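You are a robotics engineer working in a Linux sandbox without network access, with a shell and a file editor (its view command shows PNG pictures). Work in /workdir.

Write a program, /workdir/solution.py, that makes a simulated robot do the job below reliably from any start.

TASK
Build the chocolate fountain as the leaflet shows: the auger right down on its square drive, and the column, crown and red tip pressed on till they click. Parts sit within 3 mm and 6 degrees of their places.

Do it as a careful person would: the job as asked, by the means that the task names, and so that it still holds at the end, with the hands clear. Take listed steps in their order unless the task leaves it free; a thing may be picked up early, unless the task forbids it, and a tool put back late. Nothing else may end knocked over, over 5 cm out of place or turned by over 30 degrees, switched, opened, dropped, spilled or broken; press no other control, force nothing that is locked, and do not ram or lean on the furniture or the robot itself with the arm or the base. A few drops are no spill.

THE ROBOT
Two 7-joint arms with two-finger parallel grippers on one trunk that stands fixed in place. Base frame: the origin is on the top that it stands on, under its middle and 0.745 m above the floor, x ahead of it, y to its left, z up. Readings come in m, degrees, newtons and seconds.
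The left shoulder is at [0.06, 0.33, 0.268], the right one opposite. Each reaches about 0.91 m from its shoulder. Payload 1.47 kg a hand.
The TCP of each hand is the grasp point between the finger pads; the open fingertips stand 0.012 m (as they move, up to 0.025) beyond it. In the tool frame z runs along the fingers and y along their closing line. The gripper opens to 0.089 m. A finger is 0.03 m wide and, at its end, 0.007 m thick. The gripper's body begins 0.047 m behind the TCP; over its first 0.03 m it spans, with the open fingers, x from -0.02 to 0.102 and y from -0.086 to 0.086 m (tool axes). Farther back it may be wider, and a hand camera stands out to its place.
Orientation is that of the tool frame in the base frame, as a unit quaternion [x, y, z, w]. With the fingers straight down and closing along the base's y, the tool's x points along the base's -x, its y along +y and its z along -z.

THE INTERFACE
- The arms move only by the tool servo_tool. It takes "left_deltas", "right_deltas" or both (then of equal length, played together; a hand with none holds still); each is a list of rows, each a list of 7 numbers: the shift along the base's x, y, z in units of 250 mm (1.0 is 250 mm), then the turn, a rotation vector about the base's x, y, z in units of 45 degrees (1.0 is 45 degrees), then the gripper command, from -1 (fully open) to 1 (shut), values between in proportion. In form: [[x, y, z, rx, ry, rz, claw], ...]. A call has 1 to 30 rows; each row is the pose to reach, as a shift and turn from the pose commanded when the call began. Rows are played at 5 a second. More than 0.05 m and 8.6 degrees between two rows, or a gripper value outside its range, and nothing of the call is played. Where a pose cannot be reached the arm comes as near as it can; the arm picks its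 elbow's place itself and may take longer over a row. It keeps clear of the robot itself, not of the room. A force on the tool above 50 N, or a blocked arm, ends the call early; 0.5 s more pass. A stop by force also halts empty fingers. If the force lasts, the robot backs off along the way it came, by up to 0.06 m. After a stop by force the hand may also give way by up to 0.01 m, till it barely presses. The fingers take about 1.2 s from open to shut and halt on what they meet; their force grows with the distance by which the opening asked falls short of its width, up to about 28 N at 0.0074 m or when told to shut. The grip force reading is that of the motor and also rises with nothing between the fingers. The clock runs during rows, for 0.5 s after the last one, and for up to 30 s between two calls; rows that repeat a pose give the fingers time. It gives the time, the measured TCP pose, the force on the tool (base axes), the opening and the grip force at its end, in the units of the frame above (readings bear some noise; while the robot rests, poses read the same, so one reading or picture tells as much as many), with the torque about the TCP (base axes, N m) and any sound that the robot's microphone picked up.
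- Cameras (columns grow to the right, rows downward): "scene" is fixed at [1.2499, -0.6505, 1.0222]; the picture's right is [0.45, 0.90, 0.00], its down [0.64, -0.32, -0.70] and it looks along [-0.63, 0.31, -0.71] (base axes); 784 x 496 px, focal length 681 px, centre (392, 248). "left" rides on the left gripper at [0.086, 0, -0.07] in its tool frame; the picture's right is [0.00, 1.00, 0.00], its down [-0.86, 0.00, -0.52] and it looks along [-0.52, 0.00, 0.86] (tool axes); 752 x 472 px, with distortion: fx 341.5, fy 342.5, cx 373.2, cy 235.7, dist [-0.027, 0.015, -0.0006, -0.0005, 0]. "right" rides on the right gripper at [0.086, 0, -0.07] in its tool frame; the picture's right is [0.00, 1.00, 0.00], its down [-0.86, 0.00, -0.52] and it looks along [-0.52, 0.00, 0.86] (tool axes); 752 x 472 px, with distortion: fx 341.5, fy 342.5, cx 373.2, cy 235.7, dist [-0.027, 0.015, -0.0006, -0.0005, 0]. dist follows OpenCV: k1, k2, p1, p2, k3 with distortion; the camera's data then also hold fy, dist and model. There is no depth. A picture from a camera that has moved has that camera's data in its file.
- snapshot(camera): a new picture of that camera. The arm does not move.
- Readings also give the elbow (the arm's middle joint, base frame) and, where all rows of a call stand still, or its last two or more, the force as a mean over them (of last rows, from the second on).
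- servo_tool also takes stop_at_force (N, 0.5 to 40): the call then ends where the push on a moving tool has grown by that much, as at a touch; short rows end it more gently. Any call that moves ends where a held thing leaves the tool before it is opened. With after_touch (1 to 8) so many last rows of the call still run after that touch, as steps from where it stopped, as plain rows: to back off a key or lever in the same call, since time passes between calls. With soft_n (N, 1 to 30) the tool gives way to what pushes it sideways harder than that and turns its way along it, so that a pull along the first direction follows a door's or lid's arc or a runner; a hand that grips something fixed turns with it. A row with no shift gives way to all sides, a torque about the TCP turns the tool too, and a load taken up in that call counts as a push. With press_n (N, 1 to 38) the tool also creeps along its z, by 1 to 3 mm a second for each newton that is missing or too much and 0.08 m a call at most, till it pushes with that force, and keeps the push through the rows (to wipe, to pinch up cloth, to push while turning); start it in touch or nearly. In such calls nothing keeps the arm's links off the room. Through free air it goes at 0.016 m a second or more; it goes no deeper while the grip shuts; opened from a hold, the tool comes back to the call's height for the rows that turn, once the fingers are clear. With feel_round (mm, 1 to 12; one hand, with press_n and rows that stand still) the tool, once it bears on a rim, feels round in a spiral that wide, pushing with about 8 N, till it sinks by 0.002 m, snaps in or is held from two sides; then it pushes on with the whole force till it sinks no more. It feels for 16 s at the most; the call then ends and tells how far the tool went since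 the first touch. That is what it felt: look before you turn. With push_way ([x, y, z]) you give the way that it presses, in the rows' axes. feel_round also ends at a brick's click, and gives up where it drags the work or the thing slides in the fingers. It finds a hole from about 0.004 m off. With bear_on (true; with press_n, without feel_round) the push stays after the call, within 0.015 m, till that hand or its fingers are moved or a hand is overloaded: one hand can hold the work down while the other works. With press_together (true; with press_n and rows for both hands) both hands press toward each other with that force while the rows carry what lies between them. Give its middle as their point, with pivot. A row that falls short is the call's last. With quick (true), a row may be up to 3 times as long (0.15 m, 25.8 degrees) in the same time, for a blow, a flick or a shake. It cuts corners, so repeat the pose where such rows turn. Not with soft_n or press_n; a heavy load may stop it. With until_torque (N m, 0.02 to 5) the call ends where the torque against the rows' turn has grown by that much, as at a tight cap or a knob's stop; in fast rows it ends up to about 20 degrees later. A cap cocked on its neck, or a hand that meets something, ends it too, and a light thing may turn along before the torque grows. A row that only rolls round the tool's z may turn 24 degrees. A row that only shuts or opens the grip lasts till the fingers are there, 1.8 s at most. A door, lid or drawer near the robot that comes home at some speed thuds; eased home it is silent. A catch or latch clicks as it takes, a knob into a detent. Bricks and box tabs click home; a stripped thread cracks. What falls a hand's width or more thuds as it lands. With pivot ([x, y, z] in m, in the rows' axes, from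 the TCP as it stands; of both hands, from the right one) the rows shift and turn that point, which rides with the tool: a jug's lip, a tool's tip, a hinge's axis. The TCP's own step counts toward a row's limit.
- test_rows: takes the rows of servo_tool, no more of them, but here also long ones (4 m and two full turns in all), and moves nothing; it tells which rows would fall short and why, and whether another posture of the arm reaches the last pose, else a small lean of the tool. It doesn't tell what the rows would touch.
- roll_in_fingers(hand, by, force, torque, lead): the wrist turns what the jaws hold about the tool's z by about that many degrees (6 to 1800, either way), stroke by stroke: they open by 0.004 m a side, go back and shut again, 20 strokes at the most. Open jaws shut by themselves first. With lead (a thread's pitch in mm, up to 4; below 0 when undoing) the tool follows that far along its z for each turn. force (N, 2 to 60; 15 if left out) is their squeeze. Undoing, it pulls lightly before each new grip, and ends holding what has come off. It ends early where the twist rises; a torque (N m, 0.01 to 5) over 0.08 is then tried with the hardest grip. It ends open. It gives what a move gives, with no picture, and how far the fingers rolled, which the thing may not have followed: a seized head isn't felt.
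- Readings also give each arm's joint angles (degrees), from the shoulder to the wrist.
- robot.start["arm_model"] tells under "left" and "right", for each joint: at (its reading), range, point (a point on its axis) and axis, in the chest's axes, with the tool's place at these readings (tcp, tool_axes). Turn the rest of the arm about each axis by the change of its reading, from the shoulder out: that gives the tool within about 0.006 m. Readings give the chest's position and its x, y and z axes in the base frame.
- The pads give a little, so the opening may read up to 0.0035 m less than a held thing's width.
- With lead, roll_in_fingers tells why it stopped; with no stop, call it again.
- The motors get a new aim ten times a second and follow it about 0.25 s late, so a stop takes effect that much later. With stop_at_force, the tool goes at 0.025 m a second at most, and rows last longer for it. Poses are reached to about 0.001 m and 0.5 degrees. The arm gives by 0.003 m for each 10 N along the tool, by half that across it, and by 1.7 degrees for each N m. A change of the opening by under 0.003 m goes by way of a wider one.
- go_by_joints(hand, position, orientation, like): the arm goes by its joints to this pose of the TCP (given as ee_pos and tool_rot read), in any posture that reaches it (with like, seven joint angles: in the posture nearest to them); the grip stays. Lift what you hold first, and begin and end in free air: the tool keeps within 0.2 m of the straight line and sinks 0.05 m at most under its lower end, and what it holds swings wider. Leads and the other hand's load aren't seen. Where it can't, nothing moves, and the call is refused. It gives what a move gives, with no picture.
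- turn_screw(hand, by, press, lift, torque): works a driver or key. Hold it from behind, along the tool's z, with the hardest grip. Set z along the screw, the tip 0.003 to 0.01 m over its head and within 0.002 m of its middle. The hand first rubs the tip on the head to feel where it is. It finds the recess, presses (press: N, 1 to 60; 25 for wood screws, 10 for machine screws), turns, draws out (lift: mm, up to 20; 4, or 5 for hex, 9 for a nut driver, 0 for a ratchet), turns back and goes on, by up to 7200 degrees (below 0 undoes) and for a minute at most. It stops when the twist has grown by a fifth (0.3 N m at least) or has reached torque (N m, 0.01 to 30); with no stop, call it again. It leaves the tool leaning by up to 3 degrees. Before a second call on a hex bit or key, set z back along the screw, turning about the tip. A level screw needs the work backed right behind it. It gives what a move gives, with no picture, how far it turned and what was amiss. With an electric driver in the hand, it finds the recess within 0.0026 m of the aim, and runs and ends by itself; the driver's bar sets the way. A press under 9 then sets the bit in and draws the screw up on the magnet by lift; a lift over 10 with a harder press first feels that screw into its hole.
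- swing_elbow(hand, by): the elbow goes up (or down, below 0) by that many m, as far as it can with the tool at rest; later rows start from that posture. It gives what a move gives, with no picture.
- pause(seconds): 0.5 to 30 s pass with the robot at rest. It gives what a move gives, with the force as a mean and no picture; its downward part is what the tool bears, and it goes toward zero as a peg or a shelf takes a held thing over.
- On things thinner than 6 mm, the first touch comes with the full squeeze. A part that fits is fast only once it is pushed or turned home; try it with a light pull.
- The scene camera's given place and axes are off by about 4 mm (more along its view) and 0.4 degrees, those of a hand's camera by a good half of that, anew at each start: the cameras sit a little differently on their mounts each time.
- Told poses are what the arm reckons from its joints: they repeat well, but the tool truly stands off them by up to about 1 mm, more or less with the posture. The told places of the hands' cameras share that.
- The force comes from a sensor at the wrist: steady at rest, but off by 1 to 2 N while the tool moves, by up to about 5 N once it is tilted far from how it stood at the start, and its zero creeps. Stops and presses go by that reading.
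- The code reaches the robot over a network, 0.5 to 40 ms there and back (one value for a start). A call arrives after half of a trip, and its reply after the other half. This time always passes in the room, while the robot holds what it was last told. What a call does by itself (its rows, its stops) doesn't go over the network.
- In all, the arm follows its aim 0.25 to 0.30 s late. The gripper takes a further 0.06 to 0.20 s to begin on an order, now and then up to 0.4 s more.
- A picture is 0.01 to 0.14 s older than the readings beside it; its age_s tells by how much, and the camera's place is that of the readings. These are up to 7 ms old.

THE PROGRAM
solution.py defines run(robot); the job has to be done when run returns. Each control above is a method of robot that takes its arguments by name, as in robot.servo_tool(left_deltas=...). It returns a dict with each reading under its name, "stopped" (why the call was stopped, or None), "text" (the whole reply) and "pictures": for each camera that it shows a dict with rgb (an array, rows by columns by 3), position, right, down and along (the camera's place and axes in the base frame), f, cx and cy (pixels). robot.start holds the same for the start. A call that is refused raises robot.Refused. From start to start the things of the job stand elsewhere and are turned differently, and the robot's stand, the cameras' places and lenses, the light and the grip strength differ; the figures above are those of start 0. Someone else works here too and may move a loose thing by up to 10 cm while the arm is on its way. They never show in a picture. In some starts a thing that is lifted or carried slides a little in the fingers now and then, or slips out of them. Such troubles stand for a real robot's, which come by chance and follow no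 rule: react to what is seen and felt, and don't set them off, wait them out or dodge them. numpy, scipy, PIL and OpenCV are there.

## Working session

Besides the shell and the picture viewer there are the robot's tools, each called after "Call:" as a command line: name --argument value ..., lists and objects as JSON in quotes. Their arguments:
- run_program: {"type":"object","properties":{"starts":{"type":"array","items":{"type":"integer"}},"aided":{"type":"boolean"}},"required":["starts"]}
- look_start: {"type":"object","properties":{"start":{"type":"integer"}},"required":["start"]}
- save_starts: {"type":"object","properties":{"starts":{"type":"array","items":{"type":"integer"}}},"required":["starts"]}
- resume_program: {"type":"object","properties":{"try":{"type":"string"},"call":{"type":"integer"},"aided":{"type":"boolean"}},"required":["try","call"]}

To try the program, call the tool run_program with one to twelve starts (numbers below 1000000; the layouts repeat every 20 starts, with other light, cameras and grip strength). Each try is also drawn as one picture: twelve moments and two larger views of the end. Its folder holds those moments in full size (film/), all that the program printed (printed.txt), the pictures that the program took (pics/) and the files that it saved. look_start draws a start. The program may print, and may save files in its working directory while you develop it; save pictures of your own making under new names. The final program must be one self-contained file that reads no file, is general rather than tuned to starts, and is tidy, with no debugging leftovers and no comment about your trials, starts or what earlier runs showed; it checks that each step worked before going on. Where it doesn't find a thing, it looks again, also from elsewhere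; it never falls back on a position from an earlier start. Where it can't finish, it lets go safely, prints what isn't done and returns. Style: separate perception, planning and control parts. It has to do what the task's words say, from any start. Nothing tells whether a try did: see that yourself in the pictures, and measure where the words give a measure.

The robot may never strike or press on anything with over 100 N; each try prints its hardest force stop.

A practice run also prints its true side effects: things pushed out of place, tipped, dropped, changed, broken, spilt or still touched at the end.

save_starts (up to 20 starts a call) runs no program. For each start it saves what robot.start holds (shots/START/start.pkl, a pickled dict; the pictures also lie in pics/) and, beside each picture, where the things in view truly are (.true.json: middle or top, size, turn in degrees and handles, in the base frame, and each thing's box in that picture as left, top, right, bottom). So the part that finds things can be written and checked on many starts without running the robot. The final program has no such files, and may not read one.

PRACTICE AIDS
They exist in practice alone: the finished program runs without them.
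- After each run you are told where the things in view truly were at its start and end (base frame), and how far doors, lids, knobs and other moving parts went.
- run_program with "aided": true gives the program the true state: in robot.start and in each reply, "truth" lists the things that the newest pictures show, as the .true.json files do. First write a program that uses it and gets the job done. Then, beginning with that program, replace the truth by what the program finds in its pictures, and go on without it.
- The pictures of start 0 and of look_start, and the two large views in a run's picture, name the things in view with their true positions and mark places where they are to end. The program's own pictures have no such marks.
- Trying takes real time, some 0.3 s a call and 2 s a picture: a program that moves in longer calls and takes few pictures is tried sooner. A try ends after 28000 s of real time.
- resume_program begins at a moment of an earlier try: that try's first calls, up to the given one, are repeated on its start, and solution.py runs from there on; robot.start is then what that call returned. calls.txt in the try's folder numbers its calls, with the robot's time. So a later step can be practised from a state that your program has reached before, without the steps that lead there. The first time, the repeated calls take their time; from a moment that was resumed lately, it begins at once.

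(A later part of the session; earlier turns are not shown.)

```bash
cd /workdir && ls && wc -l src/* && cat src/a_head.py
```

```text
__pycache__
build.sh
data
dev
pics
runs
shots
solution.py
src
src_v1
start0
tmp
  177 src/a_head.py
  206 src/b_perception.py
  300 src/b_perception2.py
  464 src/c_planning.py
  404 src/d_control.py
 1551 total
"""Builds the chocolate fountain with the right arm and its hand camera.

Every part is a solid of revolution of known section. Perception fits these sections to the edges in the
pictures, planning picks grips and ways that clear everything, and control moves the arm and feels each
part home. Lengths are in metres (sections in mm) and angles in degrees.
"""
from dataclasses import dataclass, field, replace
from functools import cached_property, lru_cache

import cv2
import numpy as np
from scipy.optimize import differential_evolution
from scipy.spatial.transform import Rotation

MM = 0.001
UP = np.array([0.0, 0.0, 1.0])


# ======================================================================================================
# Geometry and the things of the job
# ======================================================================================================

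def unit(v):
    return v / np.maximum(np.linalg.norm(v, axis=-1, keepdims=True), 1e-12)


def length(v):
    return float(np.linalg.norm(v))


def level(heading):
    """The level unit vector with this heading."""
    return np.array([np.cos(np.radians(heading)), np.sin(np.radians(heading)), 0.0])


def heading_of(v):
    return np.degrees(np.arctan2(v[..., 1], v[..., 0]))


def angle_between(a, b):
    return float(np.degrees(np.arccos(np.clip(a @ b, -1, 1))))


def turn(rotation_vector):
    return Rotation.from_rotvec(rotation_vector).as_matrix()


def turn_onto(a, b):
    """The least rotation that takes direction a to direction b."""
    axis = np.cross(a, b)
    if length(axis) < 1e-9:
        axis = across(a)[0]
    return turn(unit(axis) * np.radians(angle_between(a, b)))


def across(axis):
    """Two unit vectors square to the axis (or to each of many axes) and to each other."""
    other = np.where(np.abs(axis[..., :1]) < 0.8, [1.0, 0.0, 0.0], [0.0, 1.0, 0.0])
    second = unit(np.cross(axis, other))
    return np.cross(second, axis), second


FINGERS_DOWN = np.diag([-1.0, 1.0, -1.0])


def attitude(heading, pitch, roll=0.0):
    """Tool axes: the camera looks along the heading, and the fingers lean that way by the pitch."""
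    return Rotation.from_euler('ZYX', [heading, -pitch, roll], degrees=True).as_matrix() @ FINGERS_DOWN


def attitude_angles(axes):
    return Rotation.from_matrix(axes @ FINGERS_DOWN).as_euler('ZYX', degrees=True) * [1, -1, 1]


@dataclass(frozen=True)
class Pose:
    """A place and axes (as columns) of the tool."""
    at: np.ndarray
    axes: np.ndarray

    def shifted(self, by):
        return Pose(self.at + by, self.axes)

    def turned(self, rotation, about):
        return Pose(about + rotation @ (self.at - about), rotation @ self.axes)

    def outward(self, points):
        return self.at + points @ self.axes.T

    def inward(self, points):
        return (points - self.at) @ self.axes


class Shape:
    """A solid of revolution.

    section: (radius, height) corners, up the outside and in over the top.
    creases: the corners that show as edges; top: those of them that always show from above.
    proof: the least support by the pictures at which such a thing is taken to be there.
    """

    def __init__(self, name, colour, section, creases, top, proof=0.4):
        self.name, self.colour, self.proof = name, colour, proof
        self.section = np.array(section, float) * MM
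        self.creases = self.section[list(creases)]
        self.top = self.section[list(top)]
        self.radius, self.height = self.section.max(0)
        self.foot_radius = self.section[self.section[:, 1] < 2 * MM, 0].max()


def tier(name, rim, bend, creases=(2, 4, 5, 6)):
    section = [(15.4, 0), (rim - 1.5, 0), (rim, 0.8), bend, (21, 13.8), (21, 26), (15.4, 26)]
    return Shape(name, 'steel', section, creases, top=(2, 5, 6))


BASE = Shape('base', 'steel', [(0, 0), (72, 0), (72, 50), (91, 81), (91, 84), (85.3, 84), (59, 54), (0, 54)],
             creases=(4, 5, 6), top=(4, 5))
COLUMN = Shape('column', 'steel', [(13, 0), (15, 0), (15, 162), (13, 162)], creases=(1, 2, 3), top=(2, 3))
AUGER = Shape('auger', 'white', [(0, 0), (9.7, 0), (9.7, 13.8), (6, 13.8), (6, 168), (4, 168), (4, 178), (0, 178)],
              creases=(1, 4, 6), top=(6,), proof=0.15)
SPACER = Shape('spacer', 'brown', [(16.6, 0), (21, 0), (21, 18), (16.3, 18), (15.5, 17), (15.5, 1)],
               creases=(0, 1, 2, 3), top=(2, 3))
LARGE_TIER = tier('large tier', 60, (44, 8.6))
MEDIUM_TIER = tier('medium tier', 48, (38, 9))
SMALL_TIER = tier('small tier', 36, (31, 10), creases=(2, 3, 4, 5, 6))
CROWN = Shape('crown', 'copper', [(15.3, 0), (20, 0), (20, 9), (28, 15.2), (28, 18), (12.6, 10.5), (12.6, 8), (15.3, 8)],
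              creases=(1, 3, 4, 5), top=(4, 5))
TIP = Shape('red tip', 'red', [(4.3, 0), (9, 0), (9, 13.5), (4.9, 20), (0, 20), (0, 10), (4.3, 10)],
            creases=(1, 3), top=(1, 2, 3))
CUP = Shape('cup', 'steel', [(13, 0), (17, 0), (17, 45), (13, 45)], creases=(1, 2, 3), top=(2, 3), proof=0.3)
PEG = Shape('peg', 'steel', [(0, 0), (11.6, 0), (11.6, 22.6), (9.2, 25), (0, 25)], creases=(1, 3), top=(1, 2, 3))


@dataclass(frozen=True, eq=False)
class Thing:
    """A shape somewhere: the middle of its foot, its axis, and how well the pictures bear that out."""
    shape: Shape
    foot: np.ndarray
    axis: np.ndarray = field(default_factory=UP.copy)
    support: float = 0.0

    def point(self, height):
        return self.foot + height * self.axis

    @property
    def middle(self):
        return self.point(self.shape.height / 2)

    @property
    def tilt(self):
        return angle_between(self.axis, UP)

    def inward(self, pose):
        return replace(self, foot=pose.inward(self.foot), axis=self.axis @ pose.axes)

    def outward(self, pose):
        return replace(self, foot=pose.outward(self.foot), axis=pose.axes @ self.axis)


OPEN = 0.0887
CAMERA = np.array([0.086, 0.0, -0.07])


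def fingertip(opening):
    """How far the fingertips stand beyond the TCP at this opening."""
    return np.sqrt(0.055 ** 2 - (opening / 2 - 0.0089) ** 2) - 0.030


def finger_links(opening):
    """Each finger's pad and linkage, as the corners of convex bodies in the tool's frame."""
    inner, end = opening / 2, fingertip(opening)
    pad = [(inner, end), (inner + 0.007, end), (inner + 0.016, end - 0.045), (inner, end - 0.045)]
    linkage = [(inner + 0.004, end - 0.035), (inner + 0.019, end - 0.040), (inner + 0.034, end - 0.064),
               (0.055, -0.085), (0.005, -0.085), (0.005, -0.062)]
    return [np.array([(x, side * y, z) for y, z in outline for x in (-half, half)])
            for outline, half in ((pad, 0.015), (linkage, 0.018)) for side in (-1, 1)]
```

```bash
cd /workdir && cat src/b_perception.py
```

```text
# ======================================================================================================
# Perception
# ======================================================================================================

class Mount:
    """How the hand camera truly sits against its told place: a shift and a turn in the camera's axes."""

    def __init__(self):
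        self.error = np.zeros(6)


class View:
    """A picture of the hand camera, rid of distortion, with the tool's pose and opening at the time."""

    def __init__(self, picture, tool, opening, mount):
        self.tool, self.opening, self.mount = tool, opening, mount
        self.focal = np.array([picture['f'], picture.get('fy', picture['f'])])
        self.centre = np.array([picture['cx'], picture['cy']])
        self.told_at = np.array(picture['position'], float)
        self.told_axes = Rotation.from_matrix(np.array([picture[k] for k in ('right', 'down', 'along')]).T).as_matrix()
        self.size = np.array(picture['rgb'].shape[1::-1])
        lens = np.array([[self.focal[0], 0, self.centre[0]], [0, self.focal[1], self.centre[1]], [0, 0, 1]])
        maps = cv2.initUndistortRectifyMap(lens, np.array(picture.get('dist', np.zeros(5)), float), None, lens,
                                           tuple(map(int, self.size)), cv2.CV_32FC1)
        self.rgb = cv2.remap(np.float32(picture['rgb']), *maps, cv2.INTER_CUBIC, borderMode=cv2.BORDER_REPLICATE)
        self.rgb = cv2.GaussianBlur(self.rgb.clip(0, 255), (0, 0), 0.6)
        self.tone = 30 * (self.rgb + 4) ** 0.6 / 3.5
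        self.grains = {}
        self.place()
        self.fingers = np.zeros(self.rgb.shape[:2], np.uint8)
        for corners in finger_links(opening):
            hull = cv2.convexHull(np.int32(self.project(tool.outward(corners)).clip(-3000, 3000)))
            cv2.fillConvexPoly(self.fingers, hull, 1)
        self.fingers = cv2.dilate(self.fingers, np.ones((7, 7))) > 0

    def place(self):
        """Sets the camera's place and axes from what is known of its mount."""
        self.at = self.told_at + self.told_axes @ self.mount.error[:3]
        self.axes = self.told_axes @ turn(self.mount.error[3:])

    def project(self, points):
        local = (points - self.at) @ self.axes
        return local[..., :2] / np.maximum(local[..., 2:], 0.005) * self.focal + self.centre

    def index(self, pixels):
        whole = np.clip(pixels + 0.5, 0, self.size - 1).astype(np.int32)
        return whole[..., 1], whole[..., 0]

    def shows(self, points, pixels):
        """Which points lie within the picture and not behind a finger."""
        within = ((pixels > 4) & (pixels < self.size - 5)).all(-1)
        between = np.abs((points - self.tool.at) @ self.tool.axes[:, 1]) < self.opening / 2 + 0.5 * MM
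        return within & (between | ~self.fingers[self.index(pixels)])

    def agreement(self, pixels, normals, blur):
        """Near 1 where an edge with this normal passes the pixel, near -1 where one crosses it, else 0."""
        if blur not in self.grains:
            dx, dy = (cv2.Scharr(self.tone, cv2.CV_32F, *order) / 32 for order in ((1, 0), (0, 1)))
            xx, yy, xy = (cv2.GaussianBlur((a * b).sum(2), (0, 0), blur) for a, b in ((dx, dx), (dy, dy), (dx, dy)))
            self.grains[blur] = np.dstack([xx - yy, 2 * xy]) / (xx + yy + 6.0 ** 2)[..., None]
        grain = self.grains[blur][self.index(pixels)]
        x, y = normals[..., 0], normals[..., 1]
        return grain[..., 0] * (x * x - y * y) + grain[..., 1] * 2 * x * y

    def nearest_edges(self, pixels, normals, reach):
        """Along each normal: how far off the most likely edge lies (pixels), and its strength."""
        steps = np.arange(-reach - 1, reach + 1.01, 0.5)
        tangents = normals[:, ::-1] * [1, -1]
        line = pixels[:, None] + normals[:, None] * steps[:, None]
        colours = sum(cv2.remap(self.tone, np.float32(line + side * tangents[:, None]), None, cv2.INTER_CUBIC,
                                borderMode=cv2.BORDER_REPLICATE) for side in (-1.2, 0, 1.2)) / 3
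        slope, steps = np.linalg.norm(colours[:, 2:] - colours[:, :-2], axis=2), steps[2:-2]
        before, here, after = slope[:, :-2], slope[:, 1:-1], slope[:, 2:]
        merit = (here >= before) * (here >= after) * np.sqrt(here) * np.exp(-0.5 * (steps / (0.7 * reach)) ** 2)
        best = np.arange(len(pixels)), merit.argmax(1)
        fine = (before[best] - after[best]) / (before[best] - 2 * here[best] + after[best] - 1e-6)
        return steps[best[1]] + 0.25 * fine.clip(-1, 1), here[best] * (merit[best] > 0)


def hidden_by(thing, points, eye):
    """Which points the thing hides from the eye."""
    start, ray = points - thing.foot, unit(eye - points)
    z0, dz = start @ thing.axis, ray @ thing.axis
    start, ray = start - z0[:, None] * thing.axis, ray - dz[:, None] * thing.axis
    rr, rs, ss, z0, dz = (v[:, None] for v in ((ray * ray).sum(1), (ray * start).sum(1), (start * start).sum(1), z0, dz))
    corner = thing.shape.section
    side = np.roll(corner, -1, 0) - corner
    nr, nz = unit(side)[:, 1], -unit(side)[:, 0]
    gap = nr * corner[:, 0] + nz * (corner[:, 1] - z0)
    a, b, c = nr ** 2 * rr - (nz * dz) ** 2, nr ** 2 * rs + gap * nz * dz, nr ** 2 * ss - gap ** 2
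    root = np.sqrt(np.maximum(b * b - a * c, 0))
    way = np.stack([-b - root, -b + root]) / np.where(np.abs(a) < 1e-14, 1e-14, a)
    r = np.sqrt(np.maximum(rr * way ** 2 + 2 * rs * way + ss, 0)) - corner[:, 0]
    z = z0 + dz * way - corner[:, 1]
    along = (r * side[:, 0] + z * side[:, 1]) / (side ** 2).sum(1)
    hit = (np.abs(r * nr + z * nz) < 1e-6) & (along >= 0) & (along <= 1) & (way > 0.8 * MM)
    return hit.any((0, 2))


def contour(thing, view, others=()):
    """Points on the thing's visible creases and outline, with their pixels and the normals there."""
    shape, toward = thing.shape, view.at - thing.foot
    height = toward @ thing.axis
    first = unit(toward - height * thing.axis + 1e-9 * across(thing.axis)[0])
    axes = np.array([first, np.cross(thing.axis, first), thing.axis])
    spacing = 4 * length(view.at - thing.middle) / view.focal[0]
    points, tangents = [], []
    for r, z in shape.creases:
        angle = np.linspace(0, 2 * np.pi, int(np.clip(2 * np.pi * r / spacing, 14, 100)), endpoint=False)
        points.append(np.c_[r * np.cos(angle), r * np.sin(angle), np.full(len(angle), z)])
        tangents.append(np.c_[-np.sin(angle), np.cos(angle), 0 * angle])
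    for (r0, z0), (r1, z1) in zip(shape.section[:-1], shape.section[1:]):
        if z1 - z0 < 2.9 * MM or shape is BASE:
            continue
        cosine = (r0 + (r1 - r0) * (height - z0) / (z1 - z0)) / max(toward @ first, 1e-6)
        if abs(cosine) < 0.9:
            count = int(np.clip(np.hypot(r1 - r0, z1 - z0) / spacing, 2, 40))
            share = (np.arange(count)[:, None] + 1) / (count + 1)
            for sine in np.sqrt(1 - cosine ** 2) * np.array([-1, 1]):
                low, high = (np.array([(r + 1e-5) * cosine, (r + 1e-5) * sine, z]) for r, z in ((r0, z0), (r1, z1)))
                points.append(low + share * (high - low))
                tangents.append(np.tile(unit(high - low), (count, 1)))
    points, tangents = thing.foot + np.vstack(points) @ axes, np.vstack(tangents) @ axes
    seen = view.shows(points, view.project(points))
    sight = unit(thing.middle - view.at)
    for other in (thing, *others):
        reach = sum(np.hypot(t.shape.radius, t.shape.height / 2) for t in (thing, other))
        if seen.any() and length(np.cross(other.middle - view.at, sight)) < reach:
            seen[seen] = ~hidden_by(other, points[seen], view.at)
    points, pixels = points[seen], view.project(points[seen])
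    normals = unit(view.project(points + 1e-4 * tangents[seen]) - pixels)[:, ::-1] * [1, -1]
    return points, pixels, normals


def support(thing, views, others=()):
    """How well the pictures bear the thing out, from about 0 to 1; too little of it in view counts as 0."""
    marks = [view.agreement(*contour(thing, view, others)[1:], 0.7) for view in views]
    weights = [min(len(mark), 60) for mark in marks]
    return sum(w * mark.mean() for w, mark in zip(weights, marks) if w) / (sum(weights) + 6)


def edge_terms(thing, view, others, reach):
    """Misses of the thing's contour in one view, their weights, and how they change with thing and camera."""
    points, pixels, normals = contour(thing, view, others)
    if len(points) < 6:
        return np.zeros(0), np.zeros(0), np.zeros((0, 5)), np.zeros((0, 6))
    miss, strength = view.nearest_edges(pixels, normals, reach)
    local = (points - view.at) @ view.axes
    pull = normals * view.focal / local[:, 2:]
    pull = np.c_[pull, -(pull * local[:, :2]).sum(1) / local[:, 2]]
    world = pull @ view.axes.T
    by_thing = np.c_[world, np.cross(points - thing.middle, world) @ np.transpose(across(thing.axis))]
    by_camera = -np.c_[pull, np.cross(local, pull)]
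    weight = strength ** 2 / (strength ** 2 + 6.0 ** 2) * min(1, 50 / len(points)) / 0.6 ** 2
    return miss, weight, by_thing, by_camera


@dataclass(frozen=True)
class Belief:
    """Where a thing is thought to be: the spread of its middle along three axes, and of its tilt."""
    thing: Thing
    spread: tuple = (10 * MM, 10 * MM, 1.5 * MM)
    tilt: float = 3.0
    axes: np.ndarray = field(default_factory=lambda: np.eye(3))

    def terms(self, thing):
        stiffness = np.zeros((5, 5))
        stiffness[:3, :3] = self.axes @ np.diag(1 / np.square(self.spread)) @ self.axes.T
        stiffness[3:, 3:] = np.eye(2) / np.radians(self.tilt) ** 2
        off = np.r_[self.thing.middle - thing.middle, across(thing.axis) @ np.cross(thing.axis, self.thing.axis)]
        return stiffness, stiffness @ off


def fit(beliefs, views, others=(), reaches=(5, 3, 2, 1.5, 1.5), start=None, mount=None, as_one=False):
    """Moves the things till their contours lie on edges, or only shifts them as one. A mount is put right as well."""
    things = list(start or [belief.thing for belief in beliefs])
    count = 5 * len(things)
    free = np.vstack([np.eye(5, 3)] * len(things) + [np.zeros((6, 3))]) if as_one else np.eye(count + 6)
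    mount_stiffness = np.diag(1 / np.square([3 * MM] * 3 + [np.radians(0.3)] * 3))
    for reach in reaches:
        blocks = [(i, *edge_terms(thing, view, [*things[:i], *things[i + 1:], *others], reach))
                  for i, thing in enumerate(things) for view in views]
        miss, weight = (np.concatenate([block[k] for block in blocks]) for k in (1, 2))
        slopes = np.vstack([np.c_[np.zeros((len(a), 5 * i)), a, np.zeros((len(a), count - 5 * i - 5)), b * bool(mount)]
                            for i, _, _, a, b in blocks])
        stiffness, pull = np.zeros((count + 6, count + 6)), np.zeros(count + 6)
        for i, (belief, thing) in enumerate(zip(beliefs, things)):
            stiffness[5 * i:5 * i + 5, 5 * i:5 * i + 5], pull[5 * i:5 * i + 5] = belief.terms(thing)
        stiffness[count:, count:] = mount_stiffness
        if mount:
            pull[count:] = -mount_stiffness @ mount.error
        step = np.zeros(count + 6)
        for scale in reach * np.array([0.6, 0.4, 0.25, 0.25]):
            weighted = slopes.T * (weight / (1 + ((miss - slopes @ step) / scale) ** 2))
            step = free @ np.linalg.solve(free.T @ (weighted @ slopes + stiffness) @ free, free.T @ (weighted @ miss + pull))
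        for i, (thing, change) in enumerate(zip(things, step[:count].reshape(-1, 5))):
            axis = turn(change[3:] @ across(thing.axis)) @ thing.axis
            things[i] = Thing(thing.shape, thing.middle + change[:3] - axis * thing.shape.height / 2, axis)
        if mount:
            mount.error = mount.error + step[count:]
            for view in views:
                view.place()
    return [replace(thing, support=support(thing, views, [*things[:i], *things[i + 1:], *others]))
            for i, thing in enumerate(things)]
```

```bash
cd /workdir && cat src/b_perception2.py
```

```text
def locate(belief, views, others=(), tries=3):
    """The best fit within the belief's spread: tries many places roughly, then fits the likeliest."""
    thing, count = belief.thing, 2500
    draws = np.random.default_rng(0).normal(size=(count, 5)) * np.linspace(0, 1.6, count)[:, None]
    shifts = (draws[:, :3] * belief.spread) @ belief.axes.T
    turns = turn(np.radians(belief.tilt) * draws[:, 3:] @ across(thing.axis))
    marks, weight = np.zeros(count), 6
    for view in views:
        points, _, normals = contour(thing, view, others)
        some = slice(None, None, len(points) // 90 + 1)
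        moved = (points[some] - thing.middle) @ turns.transpose(0, 2, 1) + (thing.middle + shifts)[:, None]
        marks += view.agreement(view.project(moved), normals[some], 1.5).sum(1)
        weight += len(points[some])
    marks = marks / weight - 0.005 * (draws ** 2).sum(1)
    pixel = min(length(view.at - thing.middle) / view.focal[0] for view in views)
    found = []
    for k in peaks(marks, shifts, 3 * pixel, tries):
        axis = turns[k] @ thing.axis
        start = Thing(thing.shape, thing.middle + shifts[k] - axis * thing.shape.height / 2, axis)
        found += fit([belief], views, others, reaches=(4, 3, 2, 1.5), start=[start])
    return max(found, key=lambda other: other.support)


def peaks(marks, places, apart, count):
    """The indices of the best marks whose places lie apart."""
    marks, best = marks.copy(), []
    while len(best) < count and np.isfinite(marks).any():
        best.append(int(marks.argmax()))
        marks[np.linalg.norm(places - places[best[-1]], axis=1) < apart] = -np.inf
    return best


def colour_of(thing, views, others=()):
    """The median colour of the thing's visible faces."""
    section, axes = thing.shape.section, np.array([*across(thing.axis), thing.axis])
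    angles = np.linspace(0, 2 * np.pi, 12, endpoint=False)
    points = thing.foot + np.array([(r * np.cos(a), r * np.sin(a), z) for a in angles
                                    for r, z in (section[1:] + section[:-1]) / 2]) @ axes
    colours = [np.zeros((0, 3))]
    for view in views:
        pixels = view.project(points)
        seen = view.shows(points, pixels)
        for other in (thing, *others):
            seen &= ~hidden_by(other, points, view.at)
        colours.append(view.rgb[view.index(pixels[seen])])
    colours = np.vstack(colours)
    return np.median(colours, 0) if len(colours) else np.ones(3)


def ground_grid(low, high, step):
    x, y = np.meshgrid(np.arange(low[0], high[0], step), np.arange(low[1], high[1], step))
    return np.dstack([x, y, 0 * x])


WORKSPACE = np.array([[0.08, -0.45], [1.0, 0.07]])
CELL = 2 * MM


class Board:
    """The blue board on the table."""
    HEIGHT = 10 * MM

    def __init__(self, centre, heading, size):
        self.centre, self.half = np.r_[centre, 0.0], np.array(size) / 2
        self.axes = np.array([level(heading), level(heading + 90)])

    def beyond(self, points):
        """How far the points lie outside of the board's outline (below 0 within it), and which way is out."""
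        local = (points - self.centre) @ self.axes.T
        over = np.abs(local) - self.half
        out = np.where(over.max(-1, keepdims=True) > 0, np.maximum(over, 0), over >= over.max(-1, keepdims=True))
        distance = np.linalg.norm(np.maximum(over, 0), axis=-1) + np.minimum(over.max(-1), 0)
        return distance, unit(out * np.sign(local)) @ self.axes

    def resting(self, shape, places):
        """The feet and axes with which the shape may rest at these places: flat, or leaning on the edge."""
        (beyond, out), radius, doubt = self.beyond(places), shape.foot_radius, 4 * MM
        feet = np.vstack([places[beyond < doubt] + UP * self.HEIGHT, places[beyond > radius - doubt]])
        axes = np.tile(UP, (len(feet), 1))
        if radius > 0.4 * shape.height + self.HEIGHT:
            leans = (beyond > -doubt) & (beyond < radius + doubt)
            sine = self.HEIGHT / (radius + 1.05 * beyond[leans, None].clip(0, radius))
            feet = np.vstack([feet, places[leans] + UP * radius * sine])
            axes = np.vstack([axes, out[leans] * sine + UP * np.sqrt(1 - sine ** 2)])
        return feet, axes


def scan(shape, feet, axes, views, others=(), blur=1.5):
    """For each foot and axis: how well the shape's top circles there lie on edges in the pictures."""
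    angles = np.linspace(0, 2 * np.pi, 18, endpoint=False)[:, None]
    marks, weights = np.zeros(len(feet)), np.full(len(feet), 0.5)
    alive = np.arange(len(feet))
    for done, (r, z) in enumerate(shape.top[::-1]):
        first, second = across(axes[alive])
        centres = feet[alive] + z * axes[alive]
        points = np.float32(centres[:, None] + r * (first[:, None] * np.cos(angles) + second[:, None] * np.sin(angles)))
        for view in views:
            pixels = view.project(points)
            seen = view.shows(points, pixels)
            for other in others:
                seen &= ~hidden_by(other, centres, view.at)[:, None]
            normals = unit(np.roll(pixels, 1, 1) - np.roll(pixels, -1, 1))[..., ::-1] * [1, -1]
            marks[alive] += (view.agreement(pixels, normals, blur) * seen).mean(1)
            weights[alive] += seen.mean(1)
        alive = np.argsort(-marks / weights)[:max(len(feet) // 10, 500)] if not done else alive
    return np.where(np.isin(np.arange(len(feet)), alive), marks / weights, -1.0)


def warmth_map(places, views, base):
    """How red against blue the ground looks at these places in each view; nan where it doesn't show."""
    layers = []
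    for view in views:
        points = places.reshape(-1, 3)
        pixels = view.project(points)
        red, _, blue = view.rgb[view.index(pixels)].T
        seen = view.shows(points, pixels) & ~hidden_by(base, points, view.at)
        layers.append(np.where(seen, (red - blue) / (red + blue + 10), np.nan).reshape(places.shape[:2]))
    return np.array(layers)


def find_base(views, mount):
    """Finds the bowl, and sets the camera's mount right by it."""
    feet = ground_grid(*WORKSPACE, 6 * MM).reshape(-1, 3) + UP * Board.HEIGHT
    marks = scan(BASE, feet, np.tile(UP, (len(feet), 1)), views, blur=2.5)
    belief = Belief(Thing(BASE, feet[marks.argmax()]), (20 * MM, 20 * MM, 0.3 * MM), 0.1)
    return fit([belief], views, reaches=(9, 7, 5, 3, 2, 1.5), mount=mount)[0]


class Leaflet:
    """The leaflet on its easel, given by the middle and the heading of its bottom edge."""
    WIDTH, DEPTH, HEIGHT, LEAN = 0.42, 0.2, 0.27, np.radians(26)

    def __init__(self, front, heading):
        self.front, self.axes = np.r_[front, 0.0], np.array([level(heading), level(heading + 90), UP])

    def beyond(self, points):
        along, back, up = np.moveaxis((points - self.front) @ self.axes.T, -1, 0)
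        return np.max([np.abs(along) - self.WIDTH / 2, up * np.sin(self.LEAN) - back * np.cos(self.LEAN),
                       back - self.DEPTH, up - self.HEIGHT], 0)


def find_board(places, blue, base):
    """The rectangle round the blue patch on which the bowl stands."""
    from_base = np.linalg.norm(places[..., :2] - base.foot[:2], axis=2)
    mask = cv2.morphologyEx(np.uint8(blue | (from_base < BASE.radius)), cv2.MORPH_OPEN, np.ones((9, 9)))
    labels = cv2.connectedComponents(mask)[1]
    patch = places[labels == labels.flat[from_base.argmin()]]
    heading = cv2.minAreaRect(np.float32(patch[:, :2]))[2]
    axes = np.array([level(heading), level(heading + 90)])
    local, sides = patch @ axes.T, []
    for k in (0, 1):
        strip = np.round(local[:, 1 - k] / 0.01)
        ends = np.array([(local[strip == s, k].min(), local[strip == s, k].max()) for s in np.unique(strip)])
        sides.append((np.percentile(ends[:, 0], 30) - CELL, np.percentile(ends[:, 1], 70) + CELL))
    return Board((np.mean(sides, 1) @ axes)[:2], heading, np.ptp(sides, axis=1))


def find_leaflet(places, covered, board):
    """The edge of the leaflet's width behind the board where the wood ends."""
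    behind = (board.beyond(places)[0] > 0) & (places[..., 1] > board.centre[1])
    cover = np.float32(np.where(behind, covered - 0.5, 0))
    offsets, best = ground_grid((-0.24, -0.1), (0.24, 0.1), CELL), []
    for heading in range(-20, 21):
        along, back = offsets @ level(heading), offsets @ level(heading + 90)
        near = (np.abs(along) < Leaflet.WIDTH / 2 + 0.02) & (back > -0.016) & (back < 0.03)
        pattern = near * np.where((np.abs(along) < Leaflet.WIDTH / 2) & (back > 0), 1, -1)
        match = cv2.filter2D(cover, -1, np.float32(pattern), borderType=cv2.BORDER_CONSTANT)
        best.append((match.max(), heading, match.argmax()))
    _, heading, cell = max(best)
    return Leaflet(places.reshape(-1, 3)[cell, :2], heading)


def find_ground(views, base):
    """Finds the board and the leaflet by how the ground's colour lies between the board's blue and the wood."""
    places = ground_grid((0.0, -0.55), (1.15, 0.2), CELL)
    warmth = np.sort(warmth_map(places + UP * Board.HEIGHT, views, base), 0)
    usual = np.take_along_axis(warmth, np.maximum(np.isfinite(warmth).sum(0) - 1, 0)[None] // 2, 0)[0]
    from_base = np.linalg.norm(places[..., :2] - base.foot[:2], axis=2)
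    blue, wood = np.nanpercentile(usual[from_base < 0.16], 35), np.nanpercentile(usual[from_base < 0.45], 85)
    woodiness = (usual - blue) / (wood - blue)
    board = find_board(places, woodiness < 0.2, base)
    return board, find_leaflet(places, woodiness < 0.6, board)


def apart(a, b):
    """The level distance between two things' middles."""
    return length((a.middle - b.middle)[:2])


def overlap(a, b):
    return apart(a, b) < a.shape.foot_radius + b.shape.foot_radius - 5 * MM


REDNESS = {'steel': (0, 1.35), 'white': (0, 1.35), 'brown': (1.12, 9), 'copper': (1.4, 9), 'red': (2.2, 99)}


def auger_in(cup, views, others):
    return locate(Belief(Thing(AUGER, cup.foot), (1.5 * MM, 1.5 * MM, 1 * MM), 2), views, [*others, cup])


def convincing(thing, views, others=()):
    """Whether the edges and the colour are those of such a thing."""
    if thing.support < thing.shape.proof:
        return False
    if thing.shape is CUP:
        return auger_in(thing, views, others).support > AUGER.proof
    red, green, _ = colour_of(thing, views, others)
    low, high = REDNESS[thing.shape.colour]
    return low < red / max(green, 1) < high


def resting_belief(thing, spread=10 * MM):
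    if thing.shape is AUGER:
        return Belief(thing, (spread / 2, spread / 2, 0.7 * MM), 2)
    flat = thing.tilt < 4
    return Belief(thing, (spread, spread, (0.7 if flat else 2) * MM), 1 if flat else 5)


def settled(thing):
    """The thing set exactly upright on the board or the table, if it is nearly so."""
    level_under = Board.HEIGHT * (thing.foot[2] > Board.HEIGHT / 2)
    if thing.shape is AUGER or thing.tilt > 4 or abs(thing.foot[2] - level_under) > 4 * MM:
        return thing
    return replace(thing, foot=np.r_[thing.middle[:2], level_under], axis=UP)


def calibrate(things, views, mount):
    """Fits the things and the camera's mount together; the known heights of flat things fix the distances."""
    things = [settled(thing) for thing in things]
    beliefs = [Belief(thing, (5 * MM, 5 * MM, 0.2 * MM), 0.2) if thing.tilt == 0 else resting_belief(thing)
               for thing in things]
    return [settled(thing) for thing in fit(beliefs, views, reaches=(3, 2, 1.5), mount=mount)]


def centred(held):
    """A part (in the tool's frame) as the closing fingers leave it: midway between them and square to them."""
    at_pads, axis = held.point(-held.foot @ held.axis) * [1, 0, 1], unit(held.axis * [1, 0, 1])
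    return replace(held, foot=at_pads + (held.foot @ held.axis) * axis, axis=axis)


def find_in_hand(held, view, others):
    """Where a part sits between the fingers (in the tool's frame), given where it sat before.

    How large a slim part looks tells little of its distance, which is therefore taken mostly as it was.
    """
    was = held.outward(view.tool)
    seen = locate(Belief(was, (4 * MM, 1.2 * MM, 4 * MM), 3, view.tool.axes), [view], others, tries=4)
    height = -held.foot @ held.axis
    sight, forward = seen.point(height) - view.at, np.cross(was.axis, view.tool.axes[:, 1])
    doubt = 0.5 * (sight @ sight) / (view.focal[0] * held.shape.radius)
    drift = (seen.point(height) - was.point(height)) @ forward * doubt ** 2 / (doubt ** 2 + (1.2 * MM) ** 2)
    return replace(seen, foot=seen.foot - sight * drift / (sight @ forward)).inward(view.tool)


def find_fountain(parts, view, others):
    """The parts of the fountain, shifted as one to where they show in the view."""
    rigid = [part for part in parts if part.shape is not AUGER]
    others = [*others, *(part for part in parts if part.shape is AUGER)]
    lead = max(rigid, key=lambda part: len(contour(part, view, [*parts, *others])[0]) / length(view.at - part.middle) ** 2)
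    spread = (3 * MM, 3 * MM, 1 * MM)
    rough = locate(Belief(lead, spread, 0.1), [view], [*others, *(part for part in rigid if part is not lead)])
    start = [replace(part, foot=part.foot + rough.middle - lead.middle) for part in rigid]
    beliefs = [Belief(part, np.multiply(spread, np.sqrt(len(rigid))), 0.1) for part in rigid]
    return fit(beliefs, [view], others, reaches=(3, 2, 1.5), start=start, as_one=True), rough.support


def candidates(shape, views, board, others, region, count):
    """Fits of the shape at the likeliest free places where it may rest within the region."""
    places = ground_grid(*region, 3 * MM).reshape(-1, 3)
    for other in others:
        if other.foot[2] < 0.05:
            gap = shape.foot_radius + other.shape.foot_radius - 5 * MM
            places = places[np.linalg.norm((places - other.middle)[:, :2], axis=1) > gap]
    feet, axes = board.resting(shape, places)
    marks = scan(shape, feet, axes, views, [other for other in others if other.shape.height > 0.04])
    found = []
    for k in peaks(marks, feet, 8 * MM, count):
        found += fit([resting_belief(Thing(shape, feet[k], axes[k]))], views, others, reaches=(3, 2, 1.5))
    return found


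def find_things(shapes, views, board, others, region=WORKSPACE):
    """Finds as many of these shapes as show. The surest claim their places first; the rest are sought anew."""
    found, missing = [], list(shapes)
    for _ in range(3):
        known = [*others, *found]
        offers = [thing for shape in dict.fromkeys(missing)
                  for thing in candidates(shape, views, board, known, region, 3 + 3 * missing.count(shape))]
        for thing in sorted(offers, key=lambda offer: -offer.support):
            around = [*others, *found]
            if thing.shape not in missing or thing.support < 0.25 or any(overlap(thing, other) for other in found):
                continue
            thing = max(thing, locate(resting_belief(thing, 4 * MM), views, around), key=lambda fitted: fitted.support)
            if thing.tilt < 34 and convincing(thing, views, around) and not any(overlap(thing, t) for t in found):
                found.append(thing)
                missing.remove(thing.shape)
        if not missing or len(known) == len(others) + len(found):
            break
    return found
```

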